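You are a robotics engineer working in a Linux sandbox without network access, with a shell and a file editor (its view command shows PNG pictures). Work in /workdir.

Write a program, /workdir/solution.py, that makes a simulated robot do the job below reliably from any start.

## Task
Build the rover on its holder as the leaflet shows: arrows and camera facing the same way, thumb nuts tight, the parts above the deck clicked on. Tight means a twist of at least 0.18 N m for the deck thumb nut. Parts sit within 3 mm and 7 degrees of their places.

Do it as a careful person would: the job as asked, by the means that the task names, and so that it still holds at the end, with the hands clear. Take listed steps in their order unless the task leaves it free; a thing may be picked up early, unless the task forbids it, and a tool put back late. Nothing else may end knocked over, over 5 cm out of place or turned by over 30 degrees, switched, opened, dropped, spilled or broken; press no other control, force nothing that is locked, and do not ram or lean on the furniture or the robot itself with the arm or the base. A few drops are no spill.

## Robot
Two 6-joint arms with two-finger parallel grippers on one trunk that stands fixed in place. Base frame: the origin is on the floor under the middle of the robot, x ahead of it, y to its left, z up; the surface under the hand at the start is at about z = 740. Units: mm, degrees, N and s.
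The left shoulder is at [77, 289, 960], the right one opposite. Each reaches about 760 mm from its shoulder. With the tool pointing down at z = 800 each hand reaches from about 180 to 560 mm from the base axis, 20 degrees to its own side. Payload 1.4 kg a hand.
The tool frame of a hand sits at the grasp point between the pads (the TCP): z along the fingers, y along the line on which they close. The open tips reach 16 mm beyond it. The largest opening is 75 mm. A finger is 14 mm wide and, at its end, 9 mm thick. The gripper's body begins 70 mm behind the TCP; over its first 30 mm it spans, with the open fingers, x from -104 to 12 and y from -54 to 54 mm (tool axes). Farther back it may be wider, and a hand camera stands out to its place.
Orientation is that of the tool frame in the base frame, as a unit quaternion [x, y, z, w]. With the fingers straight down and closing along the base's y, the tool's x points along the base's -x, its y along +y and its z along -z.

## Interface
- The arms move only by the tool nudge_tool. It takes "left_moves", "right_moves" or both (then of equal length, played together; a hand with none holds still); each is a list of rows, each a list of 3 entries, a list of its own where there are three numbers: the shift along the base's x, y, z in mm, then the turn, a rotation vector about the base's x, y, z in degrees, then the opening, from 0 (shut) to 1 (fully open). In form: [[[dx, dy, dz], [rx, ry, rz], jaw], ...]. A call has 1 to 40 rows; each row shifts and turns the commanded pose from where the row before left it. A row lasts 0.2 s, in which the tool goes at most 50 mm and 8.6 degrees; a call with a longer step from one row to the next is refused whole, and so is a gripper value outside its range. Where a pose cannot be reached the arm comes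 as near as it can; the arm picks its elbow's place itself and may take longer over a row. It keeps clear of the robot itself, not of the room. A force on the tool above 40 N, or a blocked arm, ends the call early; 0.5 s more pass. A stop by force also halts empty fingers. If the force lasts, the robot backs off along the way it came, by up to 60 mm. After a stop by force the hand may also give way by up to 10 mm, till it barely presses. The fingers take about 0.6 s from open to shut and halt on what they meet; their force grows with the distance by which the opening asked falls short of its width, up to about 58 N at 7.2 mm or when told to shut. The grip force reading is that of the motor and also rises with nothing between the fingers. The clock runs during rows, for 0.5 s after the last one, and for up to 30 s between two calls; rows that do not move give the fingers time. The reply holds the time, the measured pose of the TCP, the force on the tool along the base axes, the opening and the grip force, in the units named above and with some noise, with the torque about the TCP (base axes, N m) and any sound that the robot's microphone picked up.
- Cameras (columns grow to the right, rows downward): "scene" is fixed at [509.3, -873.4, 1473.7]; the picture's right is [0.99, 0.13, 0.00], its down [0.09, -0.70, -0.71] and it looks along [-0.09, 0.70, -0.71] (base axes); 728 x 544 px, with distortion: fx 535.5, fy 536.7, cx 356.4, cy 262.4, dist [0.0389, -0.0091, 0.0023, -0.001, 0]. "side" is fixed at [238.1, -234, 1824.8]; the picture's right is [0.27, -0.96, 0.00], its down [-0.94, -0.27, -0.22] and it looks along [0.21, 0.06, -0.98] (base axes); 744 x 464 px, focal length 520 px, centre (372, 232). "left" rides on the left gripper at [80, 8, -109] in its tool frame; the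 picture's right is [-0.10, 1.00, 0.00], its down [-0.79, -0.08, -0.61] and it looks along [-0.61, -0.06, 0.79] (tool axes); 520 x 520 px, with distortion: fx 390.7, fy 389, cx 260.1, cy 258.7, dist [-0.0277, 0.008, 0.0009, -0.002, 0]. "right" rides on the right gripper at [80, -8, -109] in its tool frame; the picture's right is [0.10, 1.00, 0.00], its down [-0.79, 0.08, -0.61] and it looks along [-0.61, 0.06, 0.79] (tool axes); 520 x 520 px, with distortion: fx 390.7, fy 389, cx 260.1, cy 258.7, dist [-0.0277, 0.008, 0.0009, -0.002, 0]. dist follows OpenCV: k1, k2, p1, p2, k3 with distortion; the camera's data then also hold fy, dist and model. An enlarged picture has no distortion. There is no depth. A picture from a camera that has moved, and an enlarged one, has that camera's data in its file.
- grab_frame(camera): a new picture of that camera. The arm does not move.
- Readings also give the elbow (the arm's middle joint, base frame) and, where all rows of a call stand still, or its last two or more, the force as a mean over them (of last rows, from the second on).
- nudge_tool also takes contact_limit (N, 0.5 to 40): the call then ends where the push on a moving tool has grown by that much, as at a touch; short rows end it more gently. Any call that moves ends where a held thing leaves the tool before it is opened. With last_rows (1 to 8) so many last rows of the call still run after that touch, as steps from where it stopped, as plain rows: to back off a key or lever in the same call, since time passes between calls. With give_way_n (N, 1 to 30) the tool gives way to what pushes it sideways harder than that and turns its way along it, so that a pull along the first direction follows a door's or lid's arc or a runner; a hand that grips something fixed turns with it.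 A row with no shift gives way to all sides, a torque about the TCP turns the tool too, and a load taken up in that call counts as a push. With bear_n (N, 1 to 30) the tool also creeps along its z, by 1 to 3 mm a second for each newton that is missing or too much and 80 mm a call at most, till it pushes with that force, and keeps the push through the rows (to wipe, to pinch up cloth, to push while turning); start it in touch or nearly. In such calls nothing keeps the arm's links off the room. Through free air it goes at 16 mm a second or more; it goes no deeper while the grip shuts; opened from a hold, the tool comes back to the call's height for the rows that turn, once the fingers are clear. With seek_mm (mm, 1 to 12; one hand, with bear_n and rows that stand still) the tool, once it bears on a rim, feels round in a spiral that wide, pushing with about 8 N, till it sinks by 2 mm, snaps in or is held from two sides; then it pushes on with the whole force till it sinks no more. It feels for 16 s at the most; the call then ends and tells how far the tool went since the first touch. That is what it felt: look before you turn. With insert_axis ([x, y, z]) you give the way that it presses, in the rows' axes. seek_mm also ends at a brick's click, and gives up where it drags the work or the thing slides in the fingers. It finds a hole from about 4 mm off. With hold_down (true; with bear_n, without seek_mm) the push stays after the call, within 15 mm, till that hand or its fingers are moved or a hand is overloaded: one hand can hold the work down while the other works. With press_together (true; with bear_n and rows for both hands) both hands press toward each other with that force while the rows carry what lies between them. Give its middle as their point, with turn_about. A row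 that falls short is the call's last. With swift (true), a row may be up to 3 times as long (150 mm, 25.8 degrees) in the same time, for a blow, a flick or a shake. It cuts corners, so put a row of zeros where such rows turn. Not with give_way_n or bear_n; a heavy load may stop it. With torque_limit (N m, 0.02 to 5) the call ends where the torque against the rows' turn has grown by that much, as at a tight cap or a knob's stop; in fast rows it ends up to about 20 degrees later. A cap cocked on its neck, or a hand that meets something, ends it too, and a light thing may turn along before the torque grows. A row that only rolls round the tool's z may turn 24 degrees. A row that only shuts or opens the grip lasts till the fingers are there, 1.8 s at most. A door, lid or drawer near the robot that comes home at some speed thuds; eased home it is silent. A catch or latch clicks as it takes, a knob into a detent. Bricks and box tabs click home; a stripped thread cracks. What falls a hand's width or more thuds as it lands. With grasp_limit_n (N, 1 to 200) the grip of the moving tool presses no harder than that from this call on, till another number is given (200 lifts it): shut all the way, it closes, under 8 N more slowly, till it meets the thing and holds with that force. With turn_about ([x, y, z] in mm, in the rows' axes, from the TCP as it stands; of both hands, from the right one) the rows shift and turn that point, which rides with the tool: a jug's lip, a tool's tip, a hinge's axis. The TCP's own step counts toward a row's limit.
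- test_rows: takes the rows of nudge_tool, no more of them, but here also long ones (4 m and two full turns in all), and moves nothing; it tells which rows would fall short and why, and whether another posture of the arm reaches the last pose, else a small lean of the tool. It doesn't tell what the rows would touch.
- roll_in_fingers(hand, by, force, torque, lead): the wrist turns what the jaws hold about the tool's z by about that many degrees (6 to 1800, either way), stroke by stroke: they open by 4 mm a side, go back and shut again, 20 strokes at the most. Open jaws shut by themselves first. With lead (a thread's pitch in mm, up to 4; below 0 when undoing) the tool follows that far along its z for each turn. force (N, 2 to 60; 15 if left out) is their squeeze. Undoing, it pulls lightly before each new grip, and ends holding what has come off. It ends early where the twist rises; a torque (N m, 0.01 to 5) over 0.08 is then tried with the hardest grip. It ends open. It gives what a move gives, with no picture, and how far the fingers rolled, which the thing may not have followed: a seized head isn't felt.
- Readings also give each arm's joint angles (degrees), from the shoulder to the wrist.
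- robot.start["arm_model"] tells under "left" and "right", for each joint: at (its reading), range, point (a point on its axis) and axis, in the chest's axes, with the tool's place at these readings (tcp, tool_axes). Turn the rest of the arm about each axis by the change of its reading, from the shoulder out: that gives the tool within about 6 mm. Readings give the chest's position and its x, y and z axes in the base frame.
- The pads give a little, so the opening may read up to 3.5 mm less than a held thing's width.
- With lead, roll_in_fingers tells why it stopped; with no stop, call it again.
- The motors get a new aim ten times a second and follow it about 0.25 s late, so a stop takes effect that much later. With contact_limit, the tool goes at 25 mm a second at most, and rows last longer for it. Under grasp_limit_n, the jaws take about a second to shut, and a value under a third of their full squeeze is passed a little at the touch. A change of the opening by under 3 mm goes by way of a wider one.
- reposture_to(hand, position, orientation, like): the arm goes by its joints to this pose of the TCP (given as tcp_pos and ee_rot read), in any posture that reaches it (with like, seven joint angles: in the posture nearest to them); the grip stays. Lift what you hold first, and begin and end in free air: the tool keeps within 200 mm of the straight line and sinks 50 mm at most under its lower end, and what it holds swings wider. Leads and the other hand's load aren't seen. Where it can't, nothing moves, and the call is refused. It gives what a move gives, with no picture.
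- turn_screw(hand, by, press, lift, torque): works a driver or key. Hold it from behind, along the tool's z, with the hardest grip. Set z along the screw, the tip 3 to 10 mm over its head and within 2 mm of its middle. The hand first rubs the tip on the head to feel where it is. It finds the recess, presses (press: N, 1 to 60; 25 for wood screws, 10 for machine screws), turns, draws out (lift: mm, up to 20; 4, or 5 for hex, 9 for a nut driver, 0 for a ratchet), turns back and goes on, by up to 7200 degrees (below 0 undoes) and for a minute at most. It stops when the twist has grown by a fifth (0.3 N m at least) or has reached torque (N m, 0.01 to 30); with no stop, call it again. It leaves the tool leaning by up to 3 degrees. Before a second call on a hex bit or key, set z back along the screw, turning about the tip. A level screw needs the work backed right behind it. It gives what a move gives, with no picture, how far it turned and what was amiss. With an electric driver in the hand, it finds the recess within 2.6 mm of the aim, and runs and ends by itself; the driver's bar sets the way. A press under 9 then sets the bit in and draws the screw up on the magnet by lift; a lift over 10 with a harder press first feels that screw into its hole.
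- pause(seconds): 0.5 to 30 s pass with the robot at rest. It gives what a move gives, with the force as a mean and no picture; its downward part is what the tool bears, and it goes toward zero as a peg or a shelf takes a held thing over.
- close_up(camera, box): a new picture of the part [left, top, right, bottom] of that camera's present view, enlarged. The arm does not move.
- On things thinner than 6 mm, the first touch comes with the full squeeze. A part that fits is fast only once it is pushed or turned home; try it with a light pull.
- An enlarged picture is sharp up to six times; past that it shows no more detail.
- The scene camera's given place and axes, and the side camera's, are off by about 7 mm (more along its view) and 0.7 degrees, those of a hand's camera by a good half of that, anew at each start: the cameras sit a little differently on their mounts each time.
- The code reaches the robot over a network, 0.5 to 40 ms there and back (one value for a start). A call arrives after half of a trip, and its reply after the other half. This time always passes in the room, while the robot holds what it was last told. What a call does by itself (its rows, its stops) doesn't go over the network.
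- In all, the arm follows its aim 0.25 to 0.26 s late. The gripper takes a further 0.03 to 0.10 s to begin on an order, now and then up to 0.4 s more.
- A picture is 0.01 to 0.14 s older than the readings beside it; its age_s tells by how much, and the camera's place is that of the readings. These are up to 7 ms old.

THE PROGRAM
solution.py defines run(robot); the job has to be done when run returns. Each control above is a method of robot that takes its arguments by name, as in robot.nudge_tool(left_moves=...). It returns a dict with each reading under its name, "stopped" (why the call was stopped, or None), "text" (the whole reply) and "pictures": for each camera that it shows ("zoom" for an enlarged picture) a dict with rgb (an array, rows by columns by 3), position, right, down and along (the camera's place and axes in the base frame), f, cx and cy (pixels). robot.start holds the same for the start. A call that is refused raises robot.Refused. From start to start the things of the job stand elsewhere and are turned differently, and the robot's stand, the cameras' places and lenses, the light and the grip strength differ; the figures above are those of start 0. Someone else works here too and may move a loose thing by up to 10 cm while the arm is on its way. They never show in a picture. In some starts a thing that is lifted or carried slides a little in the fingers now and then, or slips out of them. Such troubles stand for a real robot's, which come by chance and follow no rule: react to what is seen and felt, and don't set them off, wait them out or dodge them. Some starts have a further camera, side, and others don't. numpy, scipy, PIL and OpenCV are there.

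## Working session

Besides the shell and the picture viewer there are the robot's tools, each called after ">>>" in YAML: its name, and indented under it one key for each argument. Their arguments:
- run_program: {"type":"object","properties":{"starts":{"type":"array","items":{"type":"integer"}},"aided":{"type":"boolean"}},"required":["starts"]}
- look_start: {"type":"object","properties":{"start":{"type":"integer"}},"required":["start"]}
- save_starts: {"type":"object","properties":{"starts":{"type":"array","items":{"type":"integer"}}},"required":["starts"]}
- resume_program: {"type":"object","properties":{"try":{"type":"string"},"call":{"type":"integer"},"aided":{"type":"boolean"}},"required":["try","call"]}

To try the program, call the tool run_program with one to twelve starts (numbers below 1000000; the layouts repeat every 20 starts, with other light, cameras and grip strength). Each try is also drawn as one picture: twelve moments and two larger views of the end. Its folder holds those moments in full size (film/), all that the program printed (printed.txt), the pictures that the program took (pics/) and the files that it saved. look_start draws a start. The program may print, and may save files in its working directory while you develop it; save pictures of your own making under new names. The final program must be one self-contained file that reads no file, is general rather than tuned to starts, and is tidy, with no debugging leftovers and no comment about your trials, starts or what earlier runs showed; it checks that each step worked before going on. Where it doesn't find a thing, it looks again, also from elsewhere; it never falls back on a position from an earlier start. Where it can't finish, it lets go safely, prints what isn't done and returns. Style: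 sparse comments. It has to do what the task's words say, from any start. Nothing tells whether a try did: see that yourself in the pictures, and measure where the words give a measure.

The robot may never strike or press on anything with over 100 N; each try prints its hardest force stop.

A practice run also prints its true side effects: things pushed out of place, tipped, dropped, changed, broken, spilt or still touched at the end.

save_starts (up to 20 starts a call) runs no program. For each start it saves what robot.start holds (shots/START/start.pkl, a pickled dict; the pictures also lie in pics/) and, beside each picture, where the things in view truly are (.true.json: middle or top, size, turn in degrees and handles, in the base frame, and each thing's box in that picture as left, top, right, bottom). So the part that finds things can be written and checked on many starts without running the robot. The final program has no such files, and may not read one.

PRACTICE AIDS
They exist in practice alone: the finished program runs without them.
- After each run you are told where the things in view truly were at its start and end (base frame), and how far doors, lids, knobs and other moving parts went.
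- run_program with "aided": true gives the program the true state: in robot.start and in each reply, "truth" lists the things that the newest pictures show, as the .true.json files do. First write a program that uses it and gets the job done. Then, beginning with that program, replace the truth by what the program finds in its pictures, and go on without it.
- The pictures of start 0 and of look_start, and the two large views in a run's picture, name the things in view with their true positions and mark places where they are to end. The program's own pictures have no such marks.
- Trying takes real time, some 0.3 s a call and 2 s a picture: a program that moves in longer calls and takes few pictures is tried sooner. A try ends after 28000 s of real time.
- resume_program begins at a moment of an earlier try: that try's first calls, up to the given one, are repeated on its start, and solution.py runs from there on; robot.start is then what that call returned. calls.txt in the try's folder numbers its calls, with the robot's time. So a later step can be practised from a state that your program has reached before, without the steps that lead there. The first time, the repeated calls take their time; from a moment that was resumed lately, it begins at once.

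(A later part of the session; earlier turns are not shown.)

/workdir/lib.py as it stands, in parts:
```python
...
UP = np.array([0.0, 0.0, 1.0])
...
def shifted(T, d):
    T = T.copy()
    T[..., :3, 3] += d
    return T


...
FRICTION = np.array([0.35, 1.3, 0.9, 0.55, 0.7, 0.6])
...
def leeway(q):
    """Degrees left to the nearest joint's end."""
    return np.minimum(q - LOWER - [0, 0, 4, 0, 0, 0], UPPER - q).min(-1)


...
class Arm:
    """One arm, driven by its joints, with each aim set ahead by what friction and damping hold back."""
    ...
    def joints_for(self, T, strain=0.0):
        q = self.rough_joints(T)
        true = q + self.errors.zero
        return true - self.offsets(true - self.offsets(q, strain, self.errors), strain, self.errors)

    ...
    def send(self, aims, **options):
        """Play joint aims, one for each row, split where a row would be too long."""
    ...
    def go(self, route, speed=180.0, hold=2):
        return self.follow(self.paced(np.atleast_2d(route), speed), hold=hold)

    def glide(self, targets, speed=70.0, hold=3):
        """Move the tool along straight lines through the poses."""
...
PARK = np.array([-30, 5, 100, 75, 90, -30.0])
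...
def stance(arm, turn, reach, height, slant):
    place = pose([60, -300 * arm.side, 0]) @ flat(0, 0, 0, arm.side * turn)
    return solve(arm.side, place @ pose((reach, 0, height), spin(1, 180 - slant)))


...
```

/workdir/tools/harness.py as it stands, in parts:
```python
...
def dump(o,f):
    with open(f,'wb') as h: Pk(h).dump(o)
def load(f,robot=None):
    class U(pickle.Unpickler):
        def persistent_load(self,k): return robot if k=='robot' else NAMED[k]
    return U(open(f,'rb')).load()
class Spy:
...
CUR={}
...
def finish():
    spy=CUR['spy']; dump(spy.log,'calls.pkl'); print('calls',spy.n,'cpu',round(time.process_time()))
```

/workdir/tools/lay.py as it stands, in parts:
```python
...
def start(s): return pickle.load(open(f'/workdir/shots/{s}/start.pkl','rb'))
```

```bash
cd /workdir && cat src/70_skills.py src/80_main.py solution.py tools/harness.py tools/show.py tools/calls.py tools/build.sh py; nproc; free -g
```

```text
# ---------------------------------------------------------------- handling

class Lost(Exception):
    """The part is not where it was thought to be."""


def centred(hold, grasp):
    """The nearest pose in the hand that the closed fingers allow."""
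    off = pose_twist(hold @ grasp)
    return twist_pose(off * [1, 0, 1, 0, 1, 0]) @ inv(grasp)


class Builder(Surveyor):
    def look(self, arm, point=None, radius=None):
        return Shot(arm, point, radius).view()

    def refit(self, view, thing, span):
        """Correct a thing's pose from the view, if it shows it within span mm of where it was."""
        others = self.world.bodies(thing.middle, 110, [thing, self.held])
        fit = settle(view, thing.kind, slide(view, thing.shape, [thing.T], span, others)[0], others)
        say('refit', thing.kind.name, pose_twist(inv(thing.T) @ fit.T), fit.found, fit.match, fit.seen, view=view, item=(thing.shape, fit.T))
        if convincing(fit):
            thing.T, thing.trust = fit.T, fit.score
        return convincing(fit)

    def locate(self, arm, thing):
        view = self.look(arm)
        for other in self.world.near(thing.middle, 70, [thing]):
            if (other.loose or other.kind is REST) and view.inside(view.project(other.middle), 10):
                self.refit(view, other, 10)
        if not self.refit(view, thing, 16):
            fit = search(view, thing.kind, thing.middle, 30, self.world.bodies(thing.middle, 130, [thing]), fallen=True)
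            say('search', fit.found, fit.match, fit.seen, view=view, item=(thing.shape, fit.T))
            if not convincing(fit):
                raise Lost
            thing.T = fit.T

    def take(self, thing, move):
        """Pick the thing up; gives the move as it was carried out, or None if it is still on the table."""
        arm = move.arm
        self.use(arm)
        for _ in range(3):
            above = shifted(thing.T @ move.grasp, move.way_in + 22 * UP)
            arm.jaw = min(move.opening + 10, SPAN)
            self.travel(arm, arm.joints_for(above))
            self.locate(arm, thing)
            move = best_move([arm], Site(self.world, thing, thing.T, way_out(self.world, thing), arm.tool), move.end)
            if move is None:
                return None
            off = pose_twist(inv(above) @ shifted(thing.T @ move.grasp, move.way_in + 22 * UP))
            if norm(off[:3]) < 22 and norm(off[3:]) < 18:
                break
        else:
            return None
        arm.jaw = move.opening
        arm.glide([shifted(thing.T @ move.grasp, move.way_in)], 50)
        say('hover', pose_twist(inv(arm.tool) @ shifted(thing.T @ move.grasp, move.way_in)))
        arm.glide([shifted(thing.T @ move.grasp, share * move.way_in) for share in (0.7, 0)], 40)
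        for _ in range(3):
            view, others = self.look(arm), self.world.bodies(thing.middle, 110, [thing])
            fit = refine(view, thing.shape, thing.T, information(thing.T, (2, 2, 1), (1, 1, 2), about=thing.shape.centre), blockers=others)
            thing.T = fit.T if fit.found > 0.4 else thing.T
            off = pose_twist(inv(arm.tool) @ thing.T @ move.grasp)
            say('at grasp', off, fit.found, fit.match, view=view, item=(thing.shape, fit.T))
            if fit.found < 0.3 or fit.match < 0.5:
                arm.glide([shifted(arm.tool, move.way_in)])
                raise Lost
            if np.all(np.abs(off) < [2, 2, 1.6, 3, 4, 4]):
                break
            arm.glide([thing.T @ move.grasp])
        self.hold = centred(inv(arm.tool) @ thing.T, move.grasp)
        arm.set_jaw(0)
        say('closed', arm.gap, move.width)
        if not -4.5 < arm.gap - move.width < 3:
            thing.failures.append(thing.T @ move.grasp)
            arm.set_jaw(move.opening)
            arm.glide([shifted(arm.tool, move.way_in)])
            return None
        self.held, self.move = thing, move
        arm.glide([shifted(arm.tool, shift) for shift in move.start.way_out], hold=0)
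        self.check_grip()
        return move

    def check_grip(self):
        arm, thing = self.active, self.held
        thing.T = arm.tool @ self.hold
        if arm.gap < self.move.width - 7:
            self.held = None
            raise Lost

    def measure_hold(self, view):
        """Find how the thing sits in the fingers now."""
        arm, thing, grasp = self.active, self.held, self.move.grasp
        tool, others = arm.tool, self.world.bodies(thing.middle, 60, [thing])

        def pulled(hold):
            T = tool @ centred(hold, grasp)
            prior = information(T, (3, 0.6, 3), (0.8, 4, 0.8), tool[:3, :3], grasp[:3, 3])
            return refine(view, thing.shape, tool @ hold, prior, T, others, (10, 7, 5, 4, 3, 2.5))

        fit = pulled(self.hold)
        if fit.found < 0.6 or fit.match < 0.66:
            turns = pose((0, 0, 9)) @ pose(R=spin(1, np.arange(-40, 41, 8))) @ pose((0, 0, -9))
            poses = slide(view, thing.shape, tool @ turns @ self.hold, 14, level=False)[:3]
            fit = max([fit] + [pulled(inv(tool) @ T) for T in poses], key=lambda f: f.score)
        say('hold', pose_twist(inv(tool) @ fit.T @ grasp), fit.found, fit.match, fit.seen, view=view, item=(thing.shape, fit.T))
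        if fit.found > 0.35:
            self.hold, thing.T = inv(tool) @ fit.T, fit.T

    def let_go(self, opening, way):
        arm, thing = self.active, self.held
        arm.relax()
        thing.T, self.held = arm.tool @ self.hold, None
        arm.set_jaw(opening)
        arm.glide([shifted(arm.tool, way)], hold=2)

    def put_down(self, move):
        arm, thing = move.arm, self.held
        self.travel(arm, arm.joints_for(shifted(move.goal, 25 * UP) @ inv(self.hold)))
        self.check_grip()
        self.measure_hold(self.look(arm))
        arm.glide([shifted(move.goal, lift * UP) @ inv(self.hold) for lift in (14, -5)], 40)
        self.check_grip()
        say('down', pose_twist(inv(move.goal) @ thing.T))
        self.let_go(move.release, move.way_back)
        thing.T, thing.failures = pose(np.r_[thing.T[:2, 3], move.goal[2, 3]], thing.T[:3, :3]), []

    def sight(self, base, goal):
        """Measure the held thing and its base in one picture; gives the goal as this arm must reach for it."""
        arm, view = self.active, self.look(self.active)
        self.measure_hold(view)
        others = self.world.bodies(base.middle, 60, [base])
        prior = information(base.T, (3, 3, 2), (0.4, 0.4, 0.6), about=apply(inv(base.T), goal[:3, 3]))
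        fit = refine(view, base.shape, base.T, prior, blockers=others, reaches=(12, 9, 6, 4, 3, 2.5), count=500)
        seen = fit.T @ inv(base.T) @ goal if fit.found > 0.3 else goal
        say('base', pose_twist(inv(goal) @ seen), fit.found, fit.seen, 'part', pose_twist(inv(seen) @ self.held.T), view=view, item=(base.shape, fit.T))
        return seen

    def insert(self, step, base, move):
        """Put the held thing into its seat and press it home; tells whether it went in."""
        arm, thing = move.arm, self.held

        def tool_for(lift):
            return shifted(goal, lift * UP) @ inv(self.hold)

        def height():
            self.check_grip()
            say('   at', pose_twist(inv(goal) @ thing.T), arm.text[-90:] if 'ound' in arm.text else '')
            return thing.T[2, 3] - goal[2, 3]

        goal = move.goal
        self.travel(arm, arm.joints_for(tool_for(step.depth + 20)))
        self.check_grip()
        goal = self.sight(base, move.goal)
        for attempt in range(6):
            arm.glide([tool_for(step.depth + 11), tool_for(step.depth + 5)], 40)
            self.check_grip()
            goal = self.sight(base, move.goal)
            arm.glide([tool_for(step.depth + 1.5), tool_for(step.depth - 9)], 20)
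            if height() < step.depth - 3.5:
                break
            self.sight(base, move.goal)
            arm.glide([tool_for(step.depth + 11)], 40, hold=0)
        else:
            return False
        if step.depth > 12:
            arm.glide([tool_for(-2)], 35)
            height()
        arm.push(-step.push * UP, goal[:3, 3])
        height()
        self.sight(base, move.goal)
        return True


# ---------------------------------------------------------------- the job

class Job(Builder):
    def __init__(self, robot):
        super().__init__(robot)
        self.fitted = {}

    def base_of(self, step):
        return self.chassis if step.base is CHASSIS else self.fitted[step.base, 0]

    def carry_out(self, step):
        base = self.base_of(step)
        for _ in range(8 + 6 * len(step.seats)):
            seats = {k: base.T @ seat for k, seat in enumerate(step.seats) if (step.kind, k) not in self.fitted}
            if not seats:
                return
            checkpoint(self, step)
            things = [t for t in self.world.things if t.kind is step.kind and t.loose]
            move, thing, k = choose(self.world, self.arms, step, things, seats, self.chassis.T)
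            say('==', step.kind.name, thing.middle, move.arm.name, 'seat', k, move.cost, angle((thing.T @ move.grasp)[:3, 2], -UP), angle((move.goal @ move.grasp)[:3, 2], -UP))
            move = self.take(thing, move)
            if move and k is None:
                self.put_down(move)
            elif move:
                if not self.insert(step, base, move):
                    raise Unfinished('no')
                self.let_go(move.release, move.way_back)
                thing.T, thing.loose, self.fitted[step.kind, k] = seats[k], False, thing
        raise Unfinished(f'the {step.kind.name} could not be fitted')

    def build(self):
        for step in STEPS:
            self.carry_out(step)
import sys; sys.path[:0]=['/workdir','/workdir/tools']
from harness import *
def run(robot):
    job=begin(robot)
    try:
        for step in STEPS[:4]: job.carry_out(step)
        checkpoint(job)
    except Exception: print(traceback.format_exc()[-600:])
    finish()
import sys,os,pickle,copyreg,time,json,traceback,io
import lib
from lib import *
np.set_printoptions(suppress=True,precision=2,linewidth=170)
NAMED={k:v for k,v in vars(lib).items() if isinstance(v,Kind)}
NAMED.update({k+'.shape':v.shape for k,v in list(NAMED.items())})
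IDS={id(v):k for k,v in NAMED.items()}
class Pk(pickle.Pickler):
    def persistent_id(self,o):
        if isinstance(o,Spy): return 'robot'
        return IDS.get(id(o))
def dump(o,f):
    with open(f,'wb') as h: Pk(h).dump(o)
def load(f,robot=None):
    class U(pickle.Unpickler):
        def persistent_load(self,k): return robot if k=='robot' else NAMED[k]
    return U(open(f,'rb')).load()
class Spy:
    def __init__(s,robot,n=0): s.r=robot; s.n=n; s.start=robot.start; s.Refused=robot.Refused; s.t=robot.start.get('time',0); s.log=[]
    def __getattr__(s,k):
        f=getattr(s.r,k)
        def g(**kw):
            s.n+=1; r=f(**kw); s.t=r.get('time',s.t); s.last=r
            s.log.append((s.n,k,kw,{a:b for a,b in r.items() if a!='pictures'}))
            if r.get('stopped') or 'out of reach' in r['text'] or 'would meet' in r['text']: say(k,'STOP',r.get('stopped'),r['text'][:260].replace('\n',' | '))
            return r
        return g
CUR={}
def fmt(x):
    if isinstance(x,np.ndarray): return '['+' '.join(f'{v:.1f}' for v in x.ravel())+']'
    return f'{x:.2f}' if isinstance(x,(float,np.floating)) else str(x)
def say(*a,view=None,item=None):
    spy=CUR.get('spy'); n=spy.n if spy else 0; line=f'{n} '+' '.join(map(fmt,a))
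    if 'log' in CUR: CUR['log'].write(line+'\n'); CUR['log'].flush()
    else: print(line)
    if view is not None and spy:
        os.makedirs('views',exist_ok=True); V=CUR.setdefault('view',[None,[]])
        if V[0] is not view: V[:]=[view,[]]
        V[1].append((line,item)); dump((dict(rgb=view.rgb,f=view.f[0],fy=view.f[1],cx=view.c[0]+.5,cy=view.c[1]+.5),view.T,view.wood,view.blockers,V[1]),f'views/{n}.pkl')
def checkpoint(job,step=None):
    if 'spy' in CUR: dump(job,f"ck{CUR['spy'].n}.pkl")
lib.say=say; lib.checkpoint=checkpoint
def getview(run,n):
    p,T,w,bl,items=load(f'/workdir/runs/{run}/views/{n}.pkl'); return View(p,T,w,bl),items
def begin(robot):
    """a Job, fresh or from the checkpoint named in /workdir/resume.txt (run call)"""
    CUR['log']=open('say.txt','w')
    if robot.start['time']>0:
        run,n=open('/workdir/resume.txt').read().split(); spy=CUR['spy']=Spy(robot,int(n)); f=f'/workdir/runs/{run}/ck{n}.pkl'
        if os.path.exists(f): job=load(f,spy)
        else:
            job=load(f"/tmp/w{run.split('start')[1]}.pkl",spy)
        job.__class__=Job; job.__dict__.setdefault('fitted',{}); job.__dict__.setdefault('held',None); job.__dict__.setdefault('hold',None)
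        for a in job.arms: a.robot=spy; a.read(robot.start)
    else:
        spy=CUR['spy']=Spy(robot); job=Job(spy); job.survey()
    return job
def finish():
    spy=CUR['spy']; dump(spy.log,'calls.pkl'); print('calls',spy.n,'cpu',round(time.process_time()))
from harness import *
from dv import ov,mont,overlay
run=sys.argv[1]; ims=[]; lab=[]; size=int(os.environ.get('S',520))
for n in sys.argv[2:]:
    v,items=getview(run,n); it=[i for _,i in items if i]
    ims.append(ov(v,it[:1] if os.environ.get('Z') else it,size) if it else v.rgb); lab.append(items[0][0][:60])
mont(ims,'v/a.png',min(len(ims),1600//size),labels=lab)
from harness import *
for n,k,kw,r in load(f'runs/{sys.argv[1]}/calls.pkl'):
    if int(sys.argv[2])<=n<=int(sys.argv[3]) and k!='close_up':
        h=[x for x in kw if 'moves' in x]; a=h[0][:-6] if h else kw.get('hand'); R=np.array([x[0]+x[1] for x in kw[h[0]]]) if h else np.zeros((0,6))
        print(n,k[:5],a[0],len(R),fmt(R.sum(0)),r[a+'_tcp_pos'],np.delete(r[a+'_joint angles'],2),r[a+'_contact_force'],r[a+'_finger_gap'],r['time'])
        if len(sys.argv)>4: print(r['text'][:int(sys.argv[4])])
#!/bin/bash
cd /workdir; cat src/*.py > lib.py
#!/bin/bash
cd /workdir; tools/build.sh; OMP_NUM_THREADS=1 OPENBLAS_NUM_THREADS=1 PYTHONPATH=$PYTHONPATH:/workdir/tools:/workdir exec python3 "$@"
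2
               total        used        free      shared  buff/cache   available
Mem:               3           0           3           0           0           3
Swap:              0           0           0
```

View /workdir/start0/pics/000_scene.png

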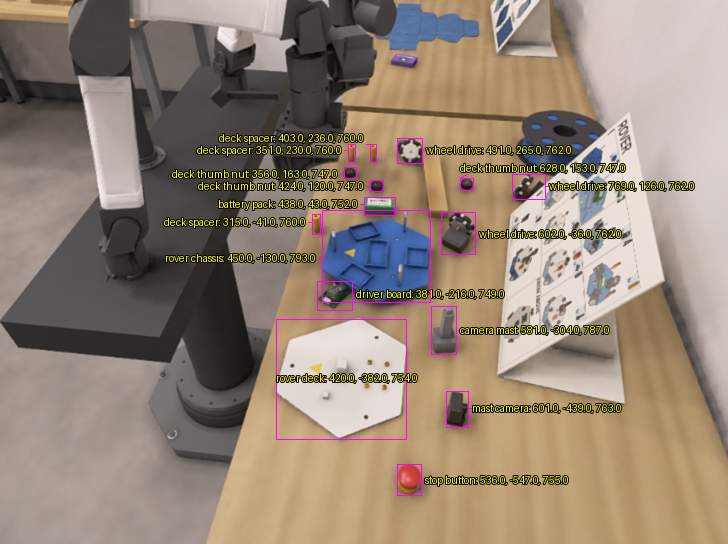

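```bash
cd /workdir && cp -r src /tmp/src_bak_1250 && cat > solution.py <<'EOF'
import sys; sys.path[:0]=['/workdir','/workdir/tools']
from harness import *
def run(robot):
    CUR['log']=open('say.txt','w'); spy=CUR['spy']=Spy(robot)
    arms=[Arm(spy,'left'),Arm(spy,'right')]
    for a in arms: a.go(PARK)
    arm=arms[1]; rng=np.random.default_rng(int(abs(robot.start['left_tcp_pos'][0])*10)); L=[]
    def rec(tag,tgt,ways,q0): L.append((tag,tgt.copy(),np.array(ways,float),q0.copy(),arm.aim.copy(),arm.q.copy(),spy.last['right_contact_force']))
    for i in range(22):
        while True:
            q=stance(arm,rng.uniform(-20,35),rng.uniform(300,470),rng.uniform(890,910),rng.choice([0,0,20,40]))+[0,0,0,0,rng.uniform(-15,15),rng.uniform(-70,70)]
            if leeway(q)>4: break
        arm.sag[:]=0; q0=arm.q.copy(); arm.go(q,200,3); rec('go',q,np.sign(q-q0),q0)
        arm.sag[:]=0; q0=arm.q.copy(); T=shifted(arm.tool,-20*UP); t=arm.joints_for(T); arm.glide([T],40); rec('glide',t,np.sign(t-q0),q0)
        js=np.array([0,0,0,1,1,1.]) if i%2 else np.array([1,0,1,0,0,1.])
        way=rng.choice([-1,1],6)*js; off=FRICTION*way; base=arm.q.copy()
        for k in range(3):
            q0=arm.q.copy(); t=np.where(js>0,base+rng.uniform(-.5,.5,6),q0)
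            back=np.where(js>0,np.where(way>0,np.minimum(t,q0),np.maximum(t,q0))-way*(0.9+FRICTION),q0)
            end=t+off
            if i%4<2: arm.send([back,back,end,end,end])
            else: arm.send([back,back]+list(np.linspace(end-way*.9,end,4)[1:])+[end])
            rec(f'back{k}{i%4//2}',t,way,q0); off=(arm.aim-arm.q)*js
        for k in range(2):
            q0=arm.q.copy(); t=q0+way*rng.uniform(.05,.6,6); arm.send([t+off]*3); rec('on',t,way,q0)
        q0=arm.q.copy(); t=q0+[0,.8,0,0,0,0]; arm.send(np.linspace(q0,t+[0,FRICTION[1],0,0,0,0],5)[1:]); rec('j2',t,[0,1,0,0,0,0],q0)
    dump(L,'L.pkl'); finish()
EOF
tools/build.sh
```

```text
(no output)
```

>>> run_program:
  starts: [1,2,7]

```text
start 1: the program ran to its end; ended at 317 s after 178 calls; force stops 0; side effects: none; picture: runs/022_start1/film.png
truly, at the start (base frame, mm): wheel drive middle [471.0, 313.0, 762.0], turned 142.0 degrees; wheel drive middle [505.0, 175.0, 762.0], turned -18.0 degrees; wheel drive middle [625.0, 325.0, 762.0], turned 27.0 degrees; battery pack middle [402.0, 150.0, 752.0], turned -96.0 degrees; deck spacer middle [381.0, 301.0, 760.0], turned 57.0 degrees; deck spacer middle [321.0, -143.0, 760.0], turned 103.0 degrees; deck spacer middle [456.0, 93.0, 760.0], turned -100.0 degrees; rover deck middle [425.0, -425.0, 754.0], turned -84.0 degrees; deck thumb nut middle [512.0, 20.0, 747.0], turned -69.0 degrees; deck thumb nut middle [339.0, 24.0, 747.0], turned -2.0 degrees; deck thumb nut middle [697.0, -167.0, 747.0], turned -17.0 degrees; driver board middle [614.0, -277.0, 749.0], turned 63.0 degrees; camera mast middle [605.0, -375.0, 787.0], turned -7.0 degrees; mast camera middle [726.0, -422.0, 763.0], turned -168.0 degrees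; stop button middle [532.0, -590.0, 755.0], turned 27.0 degrees; rover chassis middle [450.0, -130.0, 793.0], turned -90.0 degrees
truly, at the end (base frame, mm): wheel drive middle [471.0, 313.0, 762.0], turned 142.0 degrees; wheel drive middle [505.0, 175.0, 762.0], turned -18.0 degrees; wheel drive middle [625.0, 325.0, 762.0], turned 27.0 degrees; battery pack middle [402.0, 150.0, 752.0], turned -96.0 degrees; deck spacer middle [381.0, 301.0, 760.0], turned 57.0 degrees; deck spacer middle [321.0, -143.0, 760.0], turned 103.0 degrees; deck spacer middle [456.0, 93.0, 760.0], turned -100.0 degrees; rover deck middle [425.0, -425.0, 754.0], turned -84.0 degrees; deck thumb nut middle [512.0, 20.0, 747.0], turned -69.0 degrees; deck thumb nut middle [339.0, 24.0, 747.0], turned -2.0 degrees; deck thumb nut middle [697.0, -167.0, 747.0], turned -17.0 degrees; driver board middle [614.0, -277.0, 749.0], turned 63.0 degrees; camera mast middle [605.0, -375.0, 787.0], turned -7.0 degrees; mast camera middle [726.0, -422.0, 763.0], turned -168.0 degrees; stop button middle [532.0, -590.0, 755.0], turned 27.0 degrees; rover chassis middle [450.0, -130.0, 793.0], turned -90.0 degrees
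calls 178 cpu 4

start 2: the program ran to its end; ended at 318 s after 178 calls; force stops 0; side effects: none; picture: runs/022_start2/film.png
truly, at the start (base frame, mm): wheel drive middle [512.0, 142.0, 762.0], turned 122.0 degrees; wheel drive middle [671.0, 217.0, 762.0], turned 17.0 degrees; wheel drive middle [528.0, 253.0, 762.0], turned 96.0 degrees; battery pack middle [415.0, 70.0, 752.0], turned -79.0 degrees; deck spacer middle [413.0, 224.0, 760.0], turned 170.0 degrees; deck spacer middle [515.0, 325.0, 760.0], turned 53.0 degrees; deck spacer middle [429.0, 315.0, 760.0], turned -57.0 degrees; rover deck middle [433.0, -439.0, 754.0], turned -21.0 degrees; deck thumb nut middle [360.0, -21.0, 747.0], turned -150.0 degrees; deck thumb nut middle [349.0, 43.0, 747.0], turned 104.0 degrees; deck thumb nut middle [510.0, 18.0, 747.0], turned 11.0 degrees; driver board middle [600.0, -33.0, 749.0], turned -153.0 degrees; camera mast middle [727.0, -415.0, 787.0], turned -103.0 degrees; mast camera middle [658.0, -315.0, 763.0], turned 120.0 degrees; stop button middle [648.0, -427.0, 755.0], turned -54.0 degrees; rover chassis middle [450.0, -130.0, 793.0], turned -90.0 degrees
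truly, at the end (base frame, mm): wheel drive middle [512.0, 142.0, 762.0], turned 122.0 degrees; wheel drive middle [671.0, 217.0, 762.0], turned 17.0 degrees; wheel drive middle [528.0, 253.0, 762.0], turned 96.0 degrees; battery pack middle [415.0, 70.0, 752.0], turned -79.0 degrees; deck spacer middle [413.0, 224.0, 760.0], turned 170.0 degrees; deck spacer middle [515.0, 325.0, 760.0], turned 53.0 degrees; deck spacer middle [429.0, 315.0, 760.0], turned -57.0 degrees; rover deck middle [433.0, -439.0, 754.0], turned -21.0 degrees; deck thumb nut middle [360.0, -21.0, 747.0], turned -150.0 degrees; deck thumb nut middle [349.0, 43.0, 747.0], turned 104.0 degrees; deck thumb nut middle [510.0, 18.0, 747.0], turned 11.0 degrees; driver board middle [600.0, -33.0, 749.0], turned -153.0 degrees; camera mast middle [727.0, -415.0, 787.0], turned -103.0 degrees; mast camera middle [658.0, -315.0, 763.0], turned 120.0 degrees; stop button middle [648.0, -427.0, 755.0], turned -54.0 degrees; rover chassis middle [450.0, -130.0, 793.0], turned -90.0 degrees
calls 178 cpu 4

start 7: the program ran to its end; ended at 312 s after 178 calls; force stops 0; side effects: none; picture: runs/022_start7/film.png
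truly, at the start (base frame, mm): wheel drive middle [638.0, 328.0, 762.0], turned -131.0 degrees; wheel drive middle [504.0, 151.0, 762.0], turned 146.0 degrees; wheel drive middle [759.0, 128.0, 762.0], turned -91.0 degrees; battery pack middle [452.0, 40.0, 752.0], turned -24.0 degrees; deck spacer middle [419.0, 320.0, 760.0], turned -102.0 degrees; deck spacer middle [354.0, 275.0, 760.0], turned -46.0 degrees; deck spacer middle [408.0, 150.0, 760.0], turned 97.0 degrees; rover deck middle [406.0, -397.0, 754.0], turned -88.0 degrees; deck thumb nut middle [533.0, 21.0, 747.0], turned -48.0 degrees; deck thumb nut middle [353.0, 179.0, 747.0], turned -105.0 degrees; deck thumb nut middle [527.0, 278.0, 747.0], turned 174.0 degrees; driver board middle [580.0, -331.0, 749.0], turned -83.0 degrees; camera mast middle [485.0, -591.0, 787.0], turned -149.0 degrees; mast camera middle [649.0, -63.0, 763.0], turned -116.0 degrees; stop button middle [641.0, -479.0, 755.0], turned -33.0 degrees; rover chassis middle [450.0, -130.0, 793.0], turned -90.0 degrees
truly, at the end (base frame, mm): wheel drive middle [638.0, 328.0, 762.0], turned -131.0 degrees; wheel drive middle [504.0, 151.0, 762.0], turned 146.0 degrees; wheel drive middle [759.0, 128.0, 762.0], turned -91.0 degrees; battery pack middle [452.0, 40.0, 752.0], turned -24.0 degrees; deck spacer middle [419.0, 320.0, 760.0], turned -102.0 degrees; deck spacer middle [354.0, 275.0, 760.0], turned -46.0 degrees; deck spacer middle [408.0, 150.0, 760.0], turned 97.0 degrees; rover deck middle [406.0, -397.0, 754.0], turned -88.0 degrees; deck thumb nut middle [533.0, 21.0, 747.0], turned -48.0 degrees; deck thumb nut middle [353.0, 179.0, 747.0], turned -105.0 degrees; deck thumb nut middle [527.0, 278.0, 747.0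], turned 174.0 degrees; driver board middle [580.0, -331.0, 749.0], turned -83.0 degrees; camera mast middle [485.0, -591.0, 787.0], turned -149.0 degrees; mast camera middle [649.0, -63.0, 763.0], turned -116.0 degrees; stop button middle [641.0, -479.0, 755.0], turned -33.0 degrees; rover chassis middle [450.0, -130.0, 793.0], turned -90.0 degrees
calls 178 cpu 4
```

```bash
cd /workdir && cat > /tmp/a.py <<'EOF'
from harness import *
for s in (1,2,7):
    L=load(f'runs/022_start{s}/L.pkl'); print('start',s)
    for tag in ['go','glide','back00','back10','back20','back01','back11','back21','on','j2']:
        R=[l for l in L if l[0]==tag]
        t,w,q0,aim,q=(np.array([l[k] for l in R]) for k in range(1,6))
        m=(w!=0)&((np.abs(t-q0)>1)|(tag not in('go','glide')))
        e=np.where(m,(q-t)*w,np.nan); st=np.where(w==0,q-q0,np.nan)
        import warnings; warnings.simplefilter('ignore')
        print(f'{tag:7s} over',np.nanmean(e,0),'sd',np.nanstd(e,0),'still rms',np.sqrt(np.nanmean(st**2,0)))
EOF
./py /tmp/a.py
```

```text
start 1
go      over [ 0.08  0.06 -0.13 -0.21  0.15  0.03] sd [0.13 0.36 0.33 0.43 0.12 0.18] still rms [nan nan nan nan nan nan]
glide   over [ nan 0.43 0.4  0.14  nan  nan] sd [ nan 0.21 0.25 0.27  nan  nan] still rms [nan nan nan nan nan nan]
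back00  over [-0.     nan  0.04 -0.4  -0.   -0.04] sd [0.05  nan 0.46 0.37 0.16 0.11] still rms [0.09 0.13 0.13 0.12 0.05  nan]
back10  over [0.07  nan 0.1  0.38 0.07 0.02] sd [0.09  nan 0.42 0.19 0.13 0.19] still rms [0.05 0.09 0.3  0.08 0.05  nan]
back20  over [-0.03   nan -0.19 -0.19  0.03 -0.02] sd [0.09  nan 0.28 0.22 0.16 0.2 ] still rms [0.06 0.08 0.12 0.07 0.05  nan]
back01  over [-0.     nan  0.06 -0.13 -0.02  0.06] sd [0.12  nan 0.25 0.12 0.13 0.13] still rms [0.08 0.06 0.09 0.11 0.02  nan]
back11  over [-0.02   nan -0.02  0.    0.08 -0.09] sd [0.15  nan 0.28 0.19 0.09 0.15] still rms [0.06 0.06 0.13 0.05 0.06  nan]
back21  over [ 0.06   nan -0.14  0.04 -0.02  0.02] sd [0.12  nan 0.32 0.23 0.18 0.13] still rms [0.06 0.04 0.06 0.09 0.07  nan]
on      over [-0.01   nan  0.05  0.11 -0.02  0.01] sd [0.1   nan 0.24 0.31 0.15 0.17] still rms [0.05 0.08 0.15 0.08 0.05  nan]
j2      over [ nan 0.18  nan  nan  nan  nan] sd [ nan 0.27  nan  nan  nan  nan] still rms [0.1   nan 0.19 0.15 0.08 0.08]
start 2
go      over [-0.02  0.2   0.02 -0.    0.08  0.15] sd [0.17 0.26 0.3  0.31 0.17 0.14] still rms [nan nan nan nan nan nan]
glide   over [ nan 0.5  0.25 0.02  nan  nan] sd [ nan 0.26 0.18 0.23  nan  nan] still rms [nan nan nan nan nan nan]
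back00  over [-0.07   nan -0.1  -0.14 -0.04  0.05] sd [0.15  nan 0.43 0.21 0.19 0.15] still rms [0.06 0.07 0.09 0.13 0.07  nan]
back10  over [-0.08   nan -0.03  0.03  0.01 -0.04] sd [0.12  nan 0.29 0.23 0.28 0.18] still rms [0.06 0.04 0.08 0.08 0.04  nan]
back20  over [ 0.21   nan  0.06 -0.03  0.05  0.04] sd [0.18  nan 0.51 0.27 0.25 0.19] still rms [0.08 0.04 0.04 0.11 0.04  nan]
back01  over [ 0.01   nan  0.   -0.02 -0.07 -0.01] sd [0.07  nan 0.23 0.21 0.11 0.08] still rms [0.06 0.09 0.1  0.07 0.01  nan]
back11  over [-0.08   nan -0.02 -0.14  0.04 -0.02] sd [0.09  nan 0.33 0.21 0.12 0.21] still rms [0.06 0.04 0.07 0.12 0.03  nan]
back21  over [ 0.02   nan -0.03  0.24  0.04  0.09] sd [0.15  nan 0.32 0.18 0.08 0.15] still rms [0.03 0.07 0.16 0.16 0.04  nan]
on      over [-0.04   nan  0.09 -0.05  0.02 -0.03] sd [0.09  nan 0.34 0.32 0.16 0.15] still rms [0.06 0.06 0.06 0.12 0.08  nan]
j2      over [ nan 0.31  nan  nan  nan  nan] sd [ nan 0.21  nan  nan  nan  nan] still rms [0.09  nan 0.15 0.14 0.08 0.06]
start 7
go      over [ 0.1   0.08 -0.08 -0.23  0.13  0.13] sd [0.16 0.4  0.65 0.25 0.19 0.13] still rms [nan nan nan nan nan nan]
glide   over [ nan 0.1  0.71 0.06  nan  nan] sd [ nan 0.16 0.34 0.37  nan  nan] still rms [nan nan nan nan nan nan]
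back00  over [ 0.06   nan  0.51  0.02 -0.02  0.12] sd [0.15  nan 0.52 0.26 0.19 0.17] still rms [0.06 0.11 0.16 0.08 0.02  nan]
back10  over [-0.     nan -0.01  0.01  0.04 -0.07] sd [0.13  nan 0.47 0.39 0.12 0.2 ] still rms [0.02 0.05 0.08 0.07 0.04  nan]
back20  over [ 0.05   nan -0.22  0.02  0.05 -0.01] sd [0.17  nan 0.45 0.26 0.19 0.2 ] still rms [0.04 0.05 0.15 0.09 0.05  nan]
back01  over [-0.05   nan  0.21 -0.28  0.01  0.02] sd [0.21  nan 0.25 0.14 0.13 0.09] still rms [0.09 0.07 0.09 0.06 0.08  nan]
back11  over [-0.04   nan -0.11  0.05 -0.05 -0.09] sd [0.21  nan 0.33 0.08 0.09 0.12] still rms [0.06 0.04 0.06 0.08 0.05  nan]
back21  over [-0.05   nan  0.08 -0.12  0.1   0.01] sd [0.15  nan 0.37 0.24 0.09 0.21] still rms [0.06 0.05 0.08 0.05 0.03  nan]
on      over [-0.03   nan  0.01 -0.05 -0.07  0.05] sd [0.14  nan 0.25 0.22 0.18 0.17] still rms [0.04 0.04 0.11 0.12 0.05  nan]
j2      over [  nan -0.04   nan   nan   nan   nan] sd [ nan 0.26  nan  nan  nan  nan] still rms [0.08  nan 0.18 0.11 0.07 0.06]
```

```bash
cd /workdir && cat > /tmp/a.py <<'EOF'
from harness import *
L=load(f'runs/022_start1/L.pkl')
for l in L[8:56]:
    tag,t,w,q0,aim,q,f=l
    print(f'{tag:7s}',w.astype(int),'moved',q-q0,'aim-q',aim-q,f)
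EOF
./py /tmp/a.py; ./py tools/calls.py 022_start1 12 13 1500
```

```text
go      [ 1  1 -1  1 -1 -1] moved [  17.84    6.39  -18.31   10.09  -11.5  -115.26] aim-q [ 0.29  1.38 -1.15  2.22 -0.52 -0.64] [-5.1, 0.0, -0.6]
glide   [-1 -1  1 -1  1  1] moved [-0.07 -0.34  6.17 -5.41  0.11  0.04] aim-q [ 0.07 -1.59  0.27 -0.27 -0.11 -0.04] [0.5, -0.4, -1.1]
back00  [0 0 0 1 1 1] moved [-0.1   0.31  0.07 -0.04  0.44  0.29] aim-q [ 0.1  -0.31 -0.07  0.69  0.69  0.69] [3.7, 0.1, 0.9]
back10  [0 0 0 1 1 1] moved [-0.03 -0.25  0.69  0.25 -0.42 -0.46] aim-q [ 0.03  0.25 -0.69  0.52  0.7   0.58] [-2.9, -0.1, -0.7]
back20  [0 0 0 1 1 1] moved [-0.09  0.21 -0.14 -0.01  0.33 -0.19] aim-q [ 0.09 -0.21  0.14  0.61  0.51  0.84] [3.6, 0.0, 1.3]
on      [0 0 0 1 1 1] moved [-0.01  0.22 -0.24  0.32  0.03  0.43] aim-q [ 0.01 -0.22  0.24  0.59  0.83  0.85] [2.9, 0.6, 0.0]
on      [0 0 0 1 1 1] moved [ 0.03 -0.24  0.5   0.39  0.25  0.76] aim-q [-0.03  0.24 -0.5   0.66  0.6   0.56] [-1.1, 0.3, -0.6]
j2      [0 1 0 0 0 0] moved [ 0.04  0.1   0.63 -0.34 -0.14  0.03] aim-q [-0.04  2.   -0.63  0.34  0.14 -0.03] [0.0, -0.6, 0.4]
go      [ 1 -1  1 -1 -1  1] moved [ 27.52 -62.81  85.6  -63.85  -4.68 118.28] aim-q [ 0.42 -0.79  1.02 -1.45 -0.67  0.62] [2.0, 0.9, 0.3]
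glide   [-1  1  1 -1  1 -1] moved [-0.05  3.09  3.15 -4.98 -0.04 -0.04] aim-q [ 0.05  0.72  0.83 -0.99  0.04  0.04] [-0.7, -0.9, 1.7]
back01  [ 1  0 -1  0  0 -1] moved [ 0.16 -0.04  0.15 -0.01  0.    0.09] aim-q [ 0.55  0.04 -1.13  0.01 -0.   -0.72] [-0.9, -1.1, -1.8]
back11  [ 1  0 -1  0  0 -1] moved [-0.27 -0.07  0.01 -0.04  0.04 -0.54] aim-q [ 0.32  0.07 -0.9   0.04 -0.04 -0.66] [-0.8, -1.2, -0.3]
back21  [ 1  0 -1  0  0 -1] moved [-0.11  0.02  0.27  0.06 -0.02  0.53] aim-q [ 0.3  -0.02 -1.04 -0.06  0.02 -0.7 ] [0.2, -0.2, -1.6]
on      [ 1  0 -1  0  0 -1] moved [ 0.26 -0.06 -0.18 -0.09  0.06 -0.72] aim-q [ 0.33  0.06 -1.11  0.09 -0.06 -0.5 ] [-1.4, -0.1, 0.4]
on      [ 1  0 -1  0  0 -1] moved [ 0.33  0.06 -0.07  0.01 -0.05 -0.04] aim-q [ 0.38 -0.06 -1.03 -0.01  0.05 -0.81] [0.2, -0.5, -1.2]
j2      [0 1 0 0 0 0] moved [-0.04  1.32  0.08 -0.06 -0.05  0.14] aim-q [ 0.04  0.78 -0.08  0.06  0.05 -0.14] [-0.2, 0.3, 0.9]
go      [-1  1 -1  1  1 -1] moved [-14.54  43.46 -68.9   62.95  11.24 -26.22] aim-q [-0.21  1.47 -1.49  0.57  0.28 -0.54] [-4.4, -1.2, -0.2]
glide   [ 1  1  1 -1 -1  1] moved [ 0.12  0.7   3.78 -4.38 -0.07  0.12] aim-q [-0.12  1.41  0.55 -0.41  0.07 -0.12] [0.5, -0.3, 0.7]
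back01  [ 0  0  0  1 -1  1] moved [ 0.1  -0.1  -0.06 -0.29  0.34  0.58] aim-q [-0.1   0.1   0.06  0.59 -0.85  0.44] [0.7, 0.4, 0.4]
back11  [ 0  0  0  1 -1  1] moved [-0.02 -0.07  0.06  0.46 -0.52 -0.5 ] aim-q [ 0.02  0.07 -0.06  0.83 -0.6   0.51] [1.7, 0.1, 0.4]
back21  [ 0  0  0  1 -1  1] moved [-0.04  0.03 -0.02  0.52  0.09 -0.27] aim-q [ 0.04 -0.03  0.02  0.58 -0.75  0.61] [1.1, -0.6, -0.1]
on      [ 0  0  0  1 -1  1] moved [-0.03  0.04 -0.05  0.16 -0.33  0.34] aim-q [ 0.03 -0.04  0.05  0.49 -0.66  0.45] [1.3, -0.3, -0.6]
on      [ 0  0  0  1 -1  1] moved [ 0.03 -0.03  0.02  0.41 -0.14  0.4 ] aim-q [-0.03  0.03 -0.02  0.39 -0.67  0.77] [-0.3, -0.9, -0.6]
j2      [0 1 0 0 0 0] moved [ 0.04  0.59  0.22 -0.18  0.09 -0.13] aim-q [-0.04  1.51 -0.22  0.18 -0.09  0.13] [-2.0, -1.5, 0.2]
go      [-1 -1  1 -1  1  1] moved [-17.34 -34.09  47.51 -55.4    3.89  19.74] aim-q [-0.33 -1.05  0.62 -0.77  0.52  0.51] [3.1, 0.8, -0.4]
glide   [ 1  1  1 -1 -1 -1] moved [ 0.15  2.71  2.93 -4.58 -0.1  -0.09] aim-q [-0.15  0.9   0.64 -0.74  0.1   0.09] [0.5, -0.1, 1.2]
back00  [ 1  0 -1  0  0  1] moved [ 0.34 -0.04 -0.32  0.04  0.    0.18] aim-q [ 0.34  0.04 -1.01 -0.04 -0.    0.66] [-1.7, -0.8, -0.4]
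back10  [ 1  0 -1  0  0  1] moved [ 0.08 -0.07  0.16 -0.09  0.    0.4 ] aim-q [ 0.31  0.07 -1.2   0.09 -0.    0.48] [-1.0, 0.2, -0.8]
back20  [ 1  0 -1  0  0  1] moved [-0.43 -0.01  0.21  0.08  0.05 -0.24] aim-q [ 0.31  0.01 -0.98 -0.08 -0.05  0.44] [-0.7, -0.4, -1.2]
on      [ 1  0 -1  0  0  1] moved [ 0.4  -0.01 -0.26  0.01 -0.01  0.2 ] aim-q [ 0.33  0.01 -1.24 -0.01  0.01  0.3 ] [-1.4, -0.5, -0.4]
on      [ 1  0 -1  0  0  1] moved [ 0.37  0.01 -0.46 -0.11  0.03  0.33] aim-q [ 0.23 -0.01 -1.11  0.11 -0.03  0.41] [-1.0, 0.1, -0.6]
j2      [0 1 0 0 0 0] moved [ 0.01  0.82  0.09 -0.11  0.07 -0.04] aim-q [-0.01  1.28 -0.09  0.11 -0.07  0.04] [0.5, -0.5, 0.3]
go      [-1  1 -1  1 -1 -1] moved [ -14.32    4.67  -11.03    5.48   -3.81 -103.59] aim-q [-0.3   1.13 -0.86  0.28 -0.53 -0.64] [-2.9, 1.1, -0.4]
glide   [ 1  1  1 -1  1  1] moved [-0.01  1.93  3.12 -4.63  0.02  0.12] aim-q [ 0.01  1.39  0.42 -0.51 -0.02 -0.12] [0.1, 1.3, 1.3]
back00  [ 0  0  0 -1 -1 -1] moved [ 0.04 -0.04 -0.2   0.48 -0.54  0.13] aim-q [-0.04  0.04  0.2  -1.43 -0.57 -0.49] [-0.7, -0.2, -0.5]
back10  [ 0  0  0 -1 -1 -1] moved [ 0.01 -0.02  0.04 -0.79  0.46  0.5 ] aim-q [-0.01  0.02 -0.04 -1.08 -0.58 -0.7 ] [0.3, -0.1, 0.0]
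back20  [ 0  0  0 -1 -1 -1] moved [-0.02 -0.06  0.09 -0.03  0.13 -0.53] aim-q [ 0.02  0.06 -0.09 -1.15 -0.47 -0.53] [0.0, 0.0, -0.4]
on      [ 0  0  0 -1 -1 -1] moved [ 0.03  0.07 -0.1  -0.27 -0.19 -0.2 ] aim-q [-0.03 -0.07  0.1  -1.3  -0.52 -0.48] [0.6, 1.0, 1.1]
on      [ 0  0  0 -1 -1 -1] moved [ 0.02 -0.03  0.07 -0.66 -0.35 -0.2 ] aim-q [-0.02  0.03 -0.07 -1.08 -0.56 -0.67] [0.2, -0.4, -0.8]
j2      [0 1 0 0 0 0] moved [ 0.01  0.91 -0.05  0.06  0.08 -0.03] aim-q [-0.01  1.19  0.05 -0.06 -0.08  0.03] [-0.4, 0.2, 1.3]
go      [ 1 -1  1  1 -1  1] moved [ 23.19 -33.44  25.5    7.15  -0.91 121.73] aim-q [ 0.34 -0.86  1.06  0.44 -0.55  0.48] [2.0, -0.7, -0.4]
glide   [-1  1  1 -1  1 -1] moved [-0.21  3.19  3.41 -5.67  0.01  0.  ] aim-q [ 0.21  0.65  0.83 -0.77 -0.01 -0.  ] [-0.4, 0.3, 1.2]
back01  [-1  0  1  0  0 -1] moved [-0.2  -0.13  0.4   0.1  -0.03  0.16] aim-q [-0.19  0.13  0.48 -0.1   0.03 -0.57] [1.2, 0.8, 0.5]
back11  [-1  0  1  0  0 -1] moved [ 0.02 -0.03 -0.08  0.05  0.1   0.12] aim-q [-0.33  0.03  0.5  -0.05 -0.1  -0.64] [2.5, 0.8, 0.4]
back21  [-1  0  1  0  0 -1] moved [-0.23 -0.01 -0.82  0.01 -0.13 -0.92] aim-q [-0.18  0.01  0.95 -0.01  0.13 -0.46] [1.1, 1.9, 0.8]
on      [-1  0  1  0  0 -1] moved [-0.12 -0.04  0.26 -0.05  0.1  -0.25] aim-q [-0.23  0.04  0.81  0.05 -0.1  -0.38] [0.5, 1.3, -0.2]
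on      [-1  0  1  0  0 -1] moved [-0.19  0.08  0.84  0.16 -0.09 -0.61] aim-q [-0.1  -0.08  0.61 -0.16  0.09 -0.42] [1.3, -0.1, 1.0]
j2      [0 1 0 0 0 0] moved [ 0.05  1.09  0.2  -0.28  0.01  0.07] aim-q [-0.05  1.01 -0.2   0.28 -0.01 -0.07] [-1.7, 0.8, 0.6]
12 nudge r 7 [7.8 -3.3 -7.4 -0.3 -3.5 -0.9] [529.8, -290.0, 876.3] [  2.6  54.2  48.1  76.6  80.7 -61.8] [0.5, -0.4, -1.1] 74.9 24.4
time: 24.4
left_tcp_pos: [273.1, 447.5, 979.6]
left_ee_rot: [-0.001, 1.0, 0.003, 0.004]
left_contact_force: [0.4, 0.4, -0.8]
left_mean force: [0.14, 0.56, -0.74]
left_wrist_torque: [-0.02, 0.0, -0.05]
left_finger_gap: 75.2
left_grip_force: 0.1
left_joint angles: [-29.8, 4.7, 0.0, 99.8, 74.9, 90.1, -29.7]
left_elbow: [98.4, 321.9, 1222.2]
right_tcp_pos: [529.8, -290.0, 876.3]
right_ee_rot: [-0.532, 0.843, 0.066, 0.048]
right_contact_force: [0.5, -0.4, -1.1]
right_mean force: [2.31, 0.24, -0.6]
right_wrist_torque: [0.0, -0.03, -0.05]
right_finger_gap: 74.9
right_grip_force: 0.1
right_joint angles: [2.6, 54.2, 0.0, 48.1, 76.6, 80.7, -61.8]
right_elbow: [291.5, -288.1, 1114.1]
right joints allow a turn about the tool's z of: [180.0, -50.0]
chest position: [0.0, -0.0, 960.2]
chest axes: [[1.0, 0.0, 0.0], [0.0, 1.0, 0.0], [0.0, 0.0, 1.0]]
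13 nudge r 5 [-5.5 -4.1 -10.8 -1.4 2.3 -1.1] [529.1, -292.1, 873.7] [  2.5  54.3  48.4  76.5  81.1 -61.5] [3.7, 0.1, 0.9] 74.9 25.9
time: 25.9
left_tcp_pos: [273.2, 447.5, 979.7]
left_ee_rot: [-0.001, 1.0, 0.003, 0.005]
left_contact_force: [-0.7, 0.3, -0.6]
left_mean force: [0.12, 0.2, -0.85]
left_wrist_torque: [-0.01, -0.03, -0.05]
left_finger_gap: 75.2
left_grip_force: 0.1
left_joint angles: [-29.8, 4.7, 0.0, 99.7, 74.9, 90.1, -29.7]
left_elbow: [98.4, 321.9, 1222.2]
right_tcp_pos: [529.1, -292.1, 873.7]
right_ee_rot: [-0.529, 0.845, 0.064, 0.043]
right_contact_force: [3.7, 0.1, 0.9]
right_mean force: [2.41, -0.09, 0.23]
right_wrist_torque: [0.01, 0.01, 0.04]
right_finger_gap: 74.9
right_grip_force: 0.1
right_joint angles: [2.5, 54.3, 0.0, 48.4, 76.5, 81.1, -61.5]
right_elbow: [294.5, -288.3, 1115.0]
right joints allow a turn about the tool's z of: [180.0, -50.0]
chest position: [0.0, -0.0, 960.2]
chest axes: [[1.0, 0.0, 0.0], [0.0, 1.0, 0.0], [0.0, 0.0, 1.0]]
```

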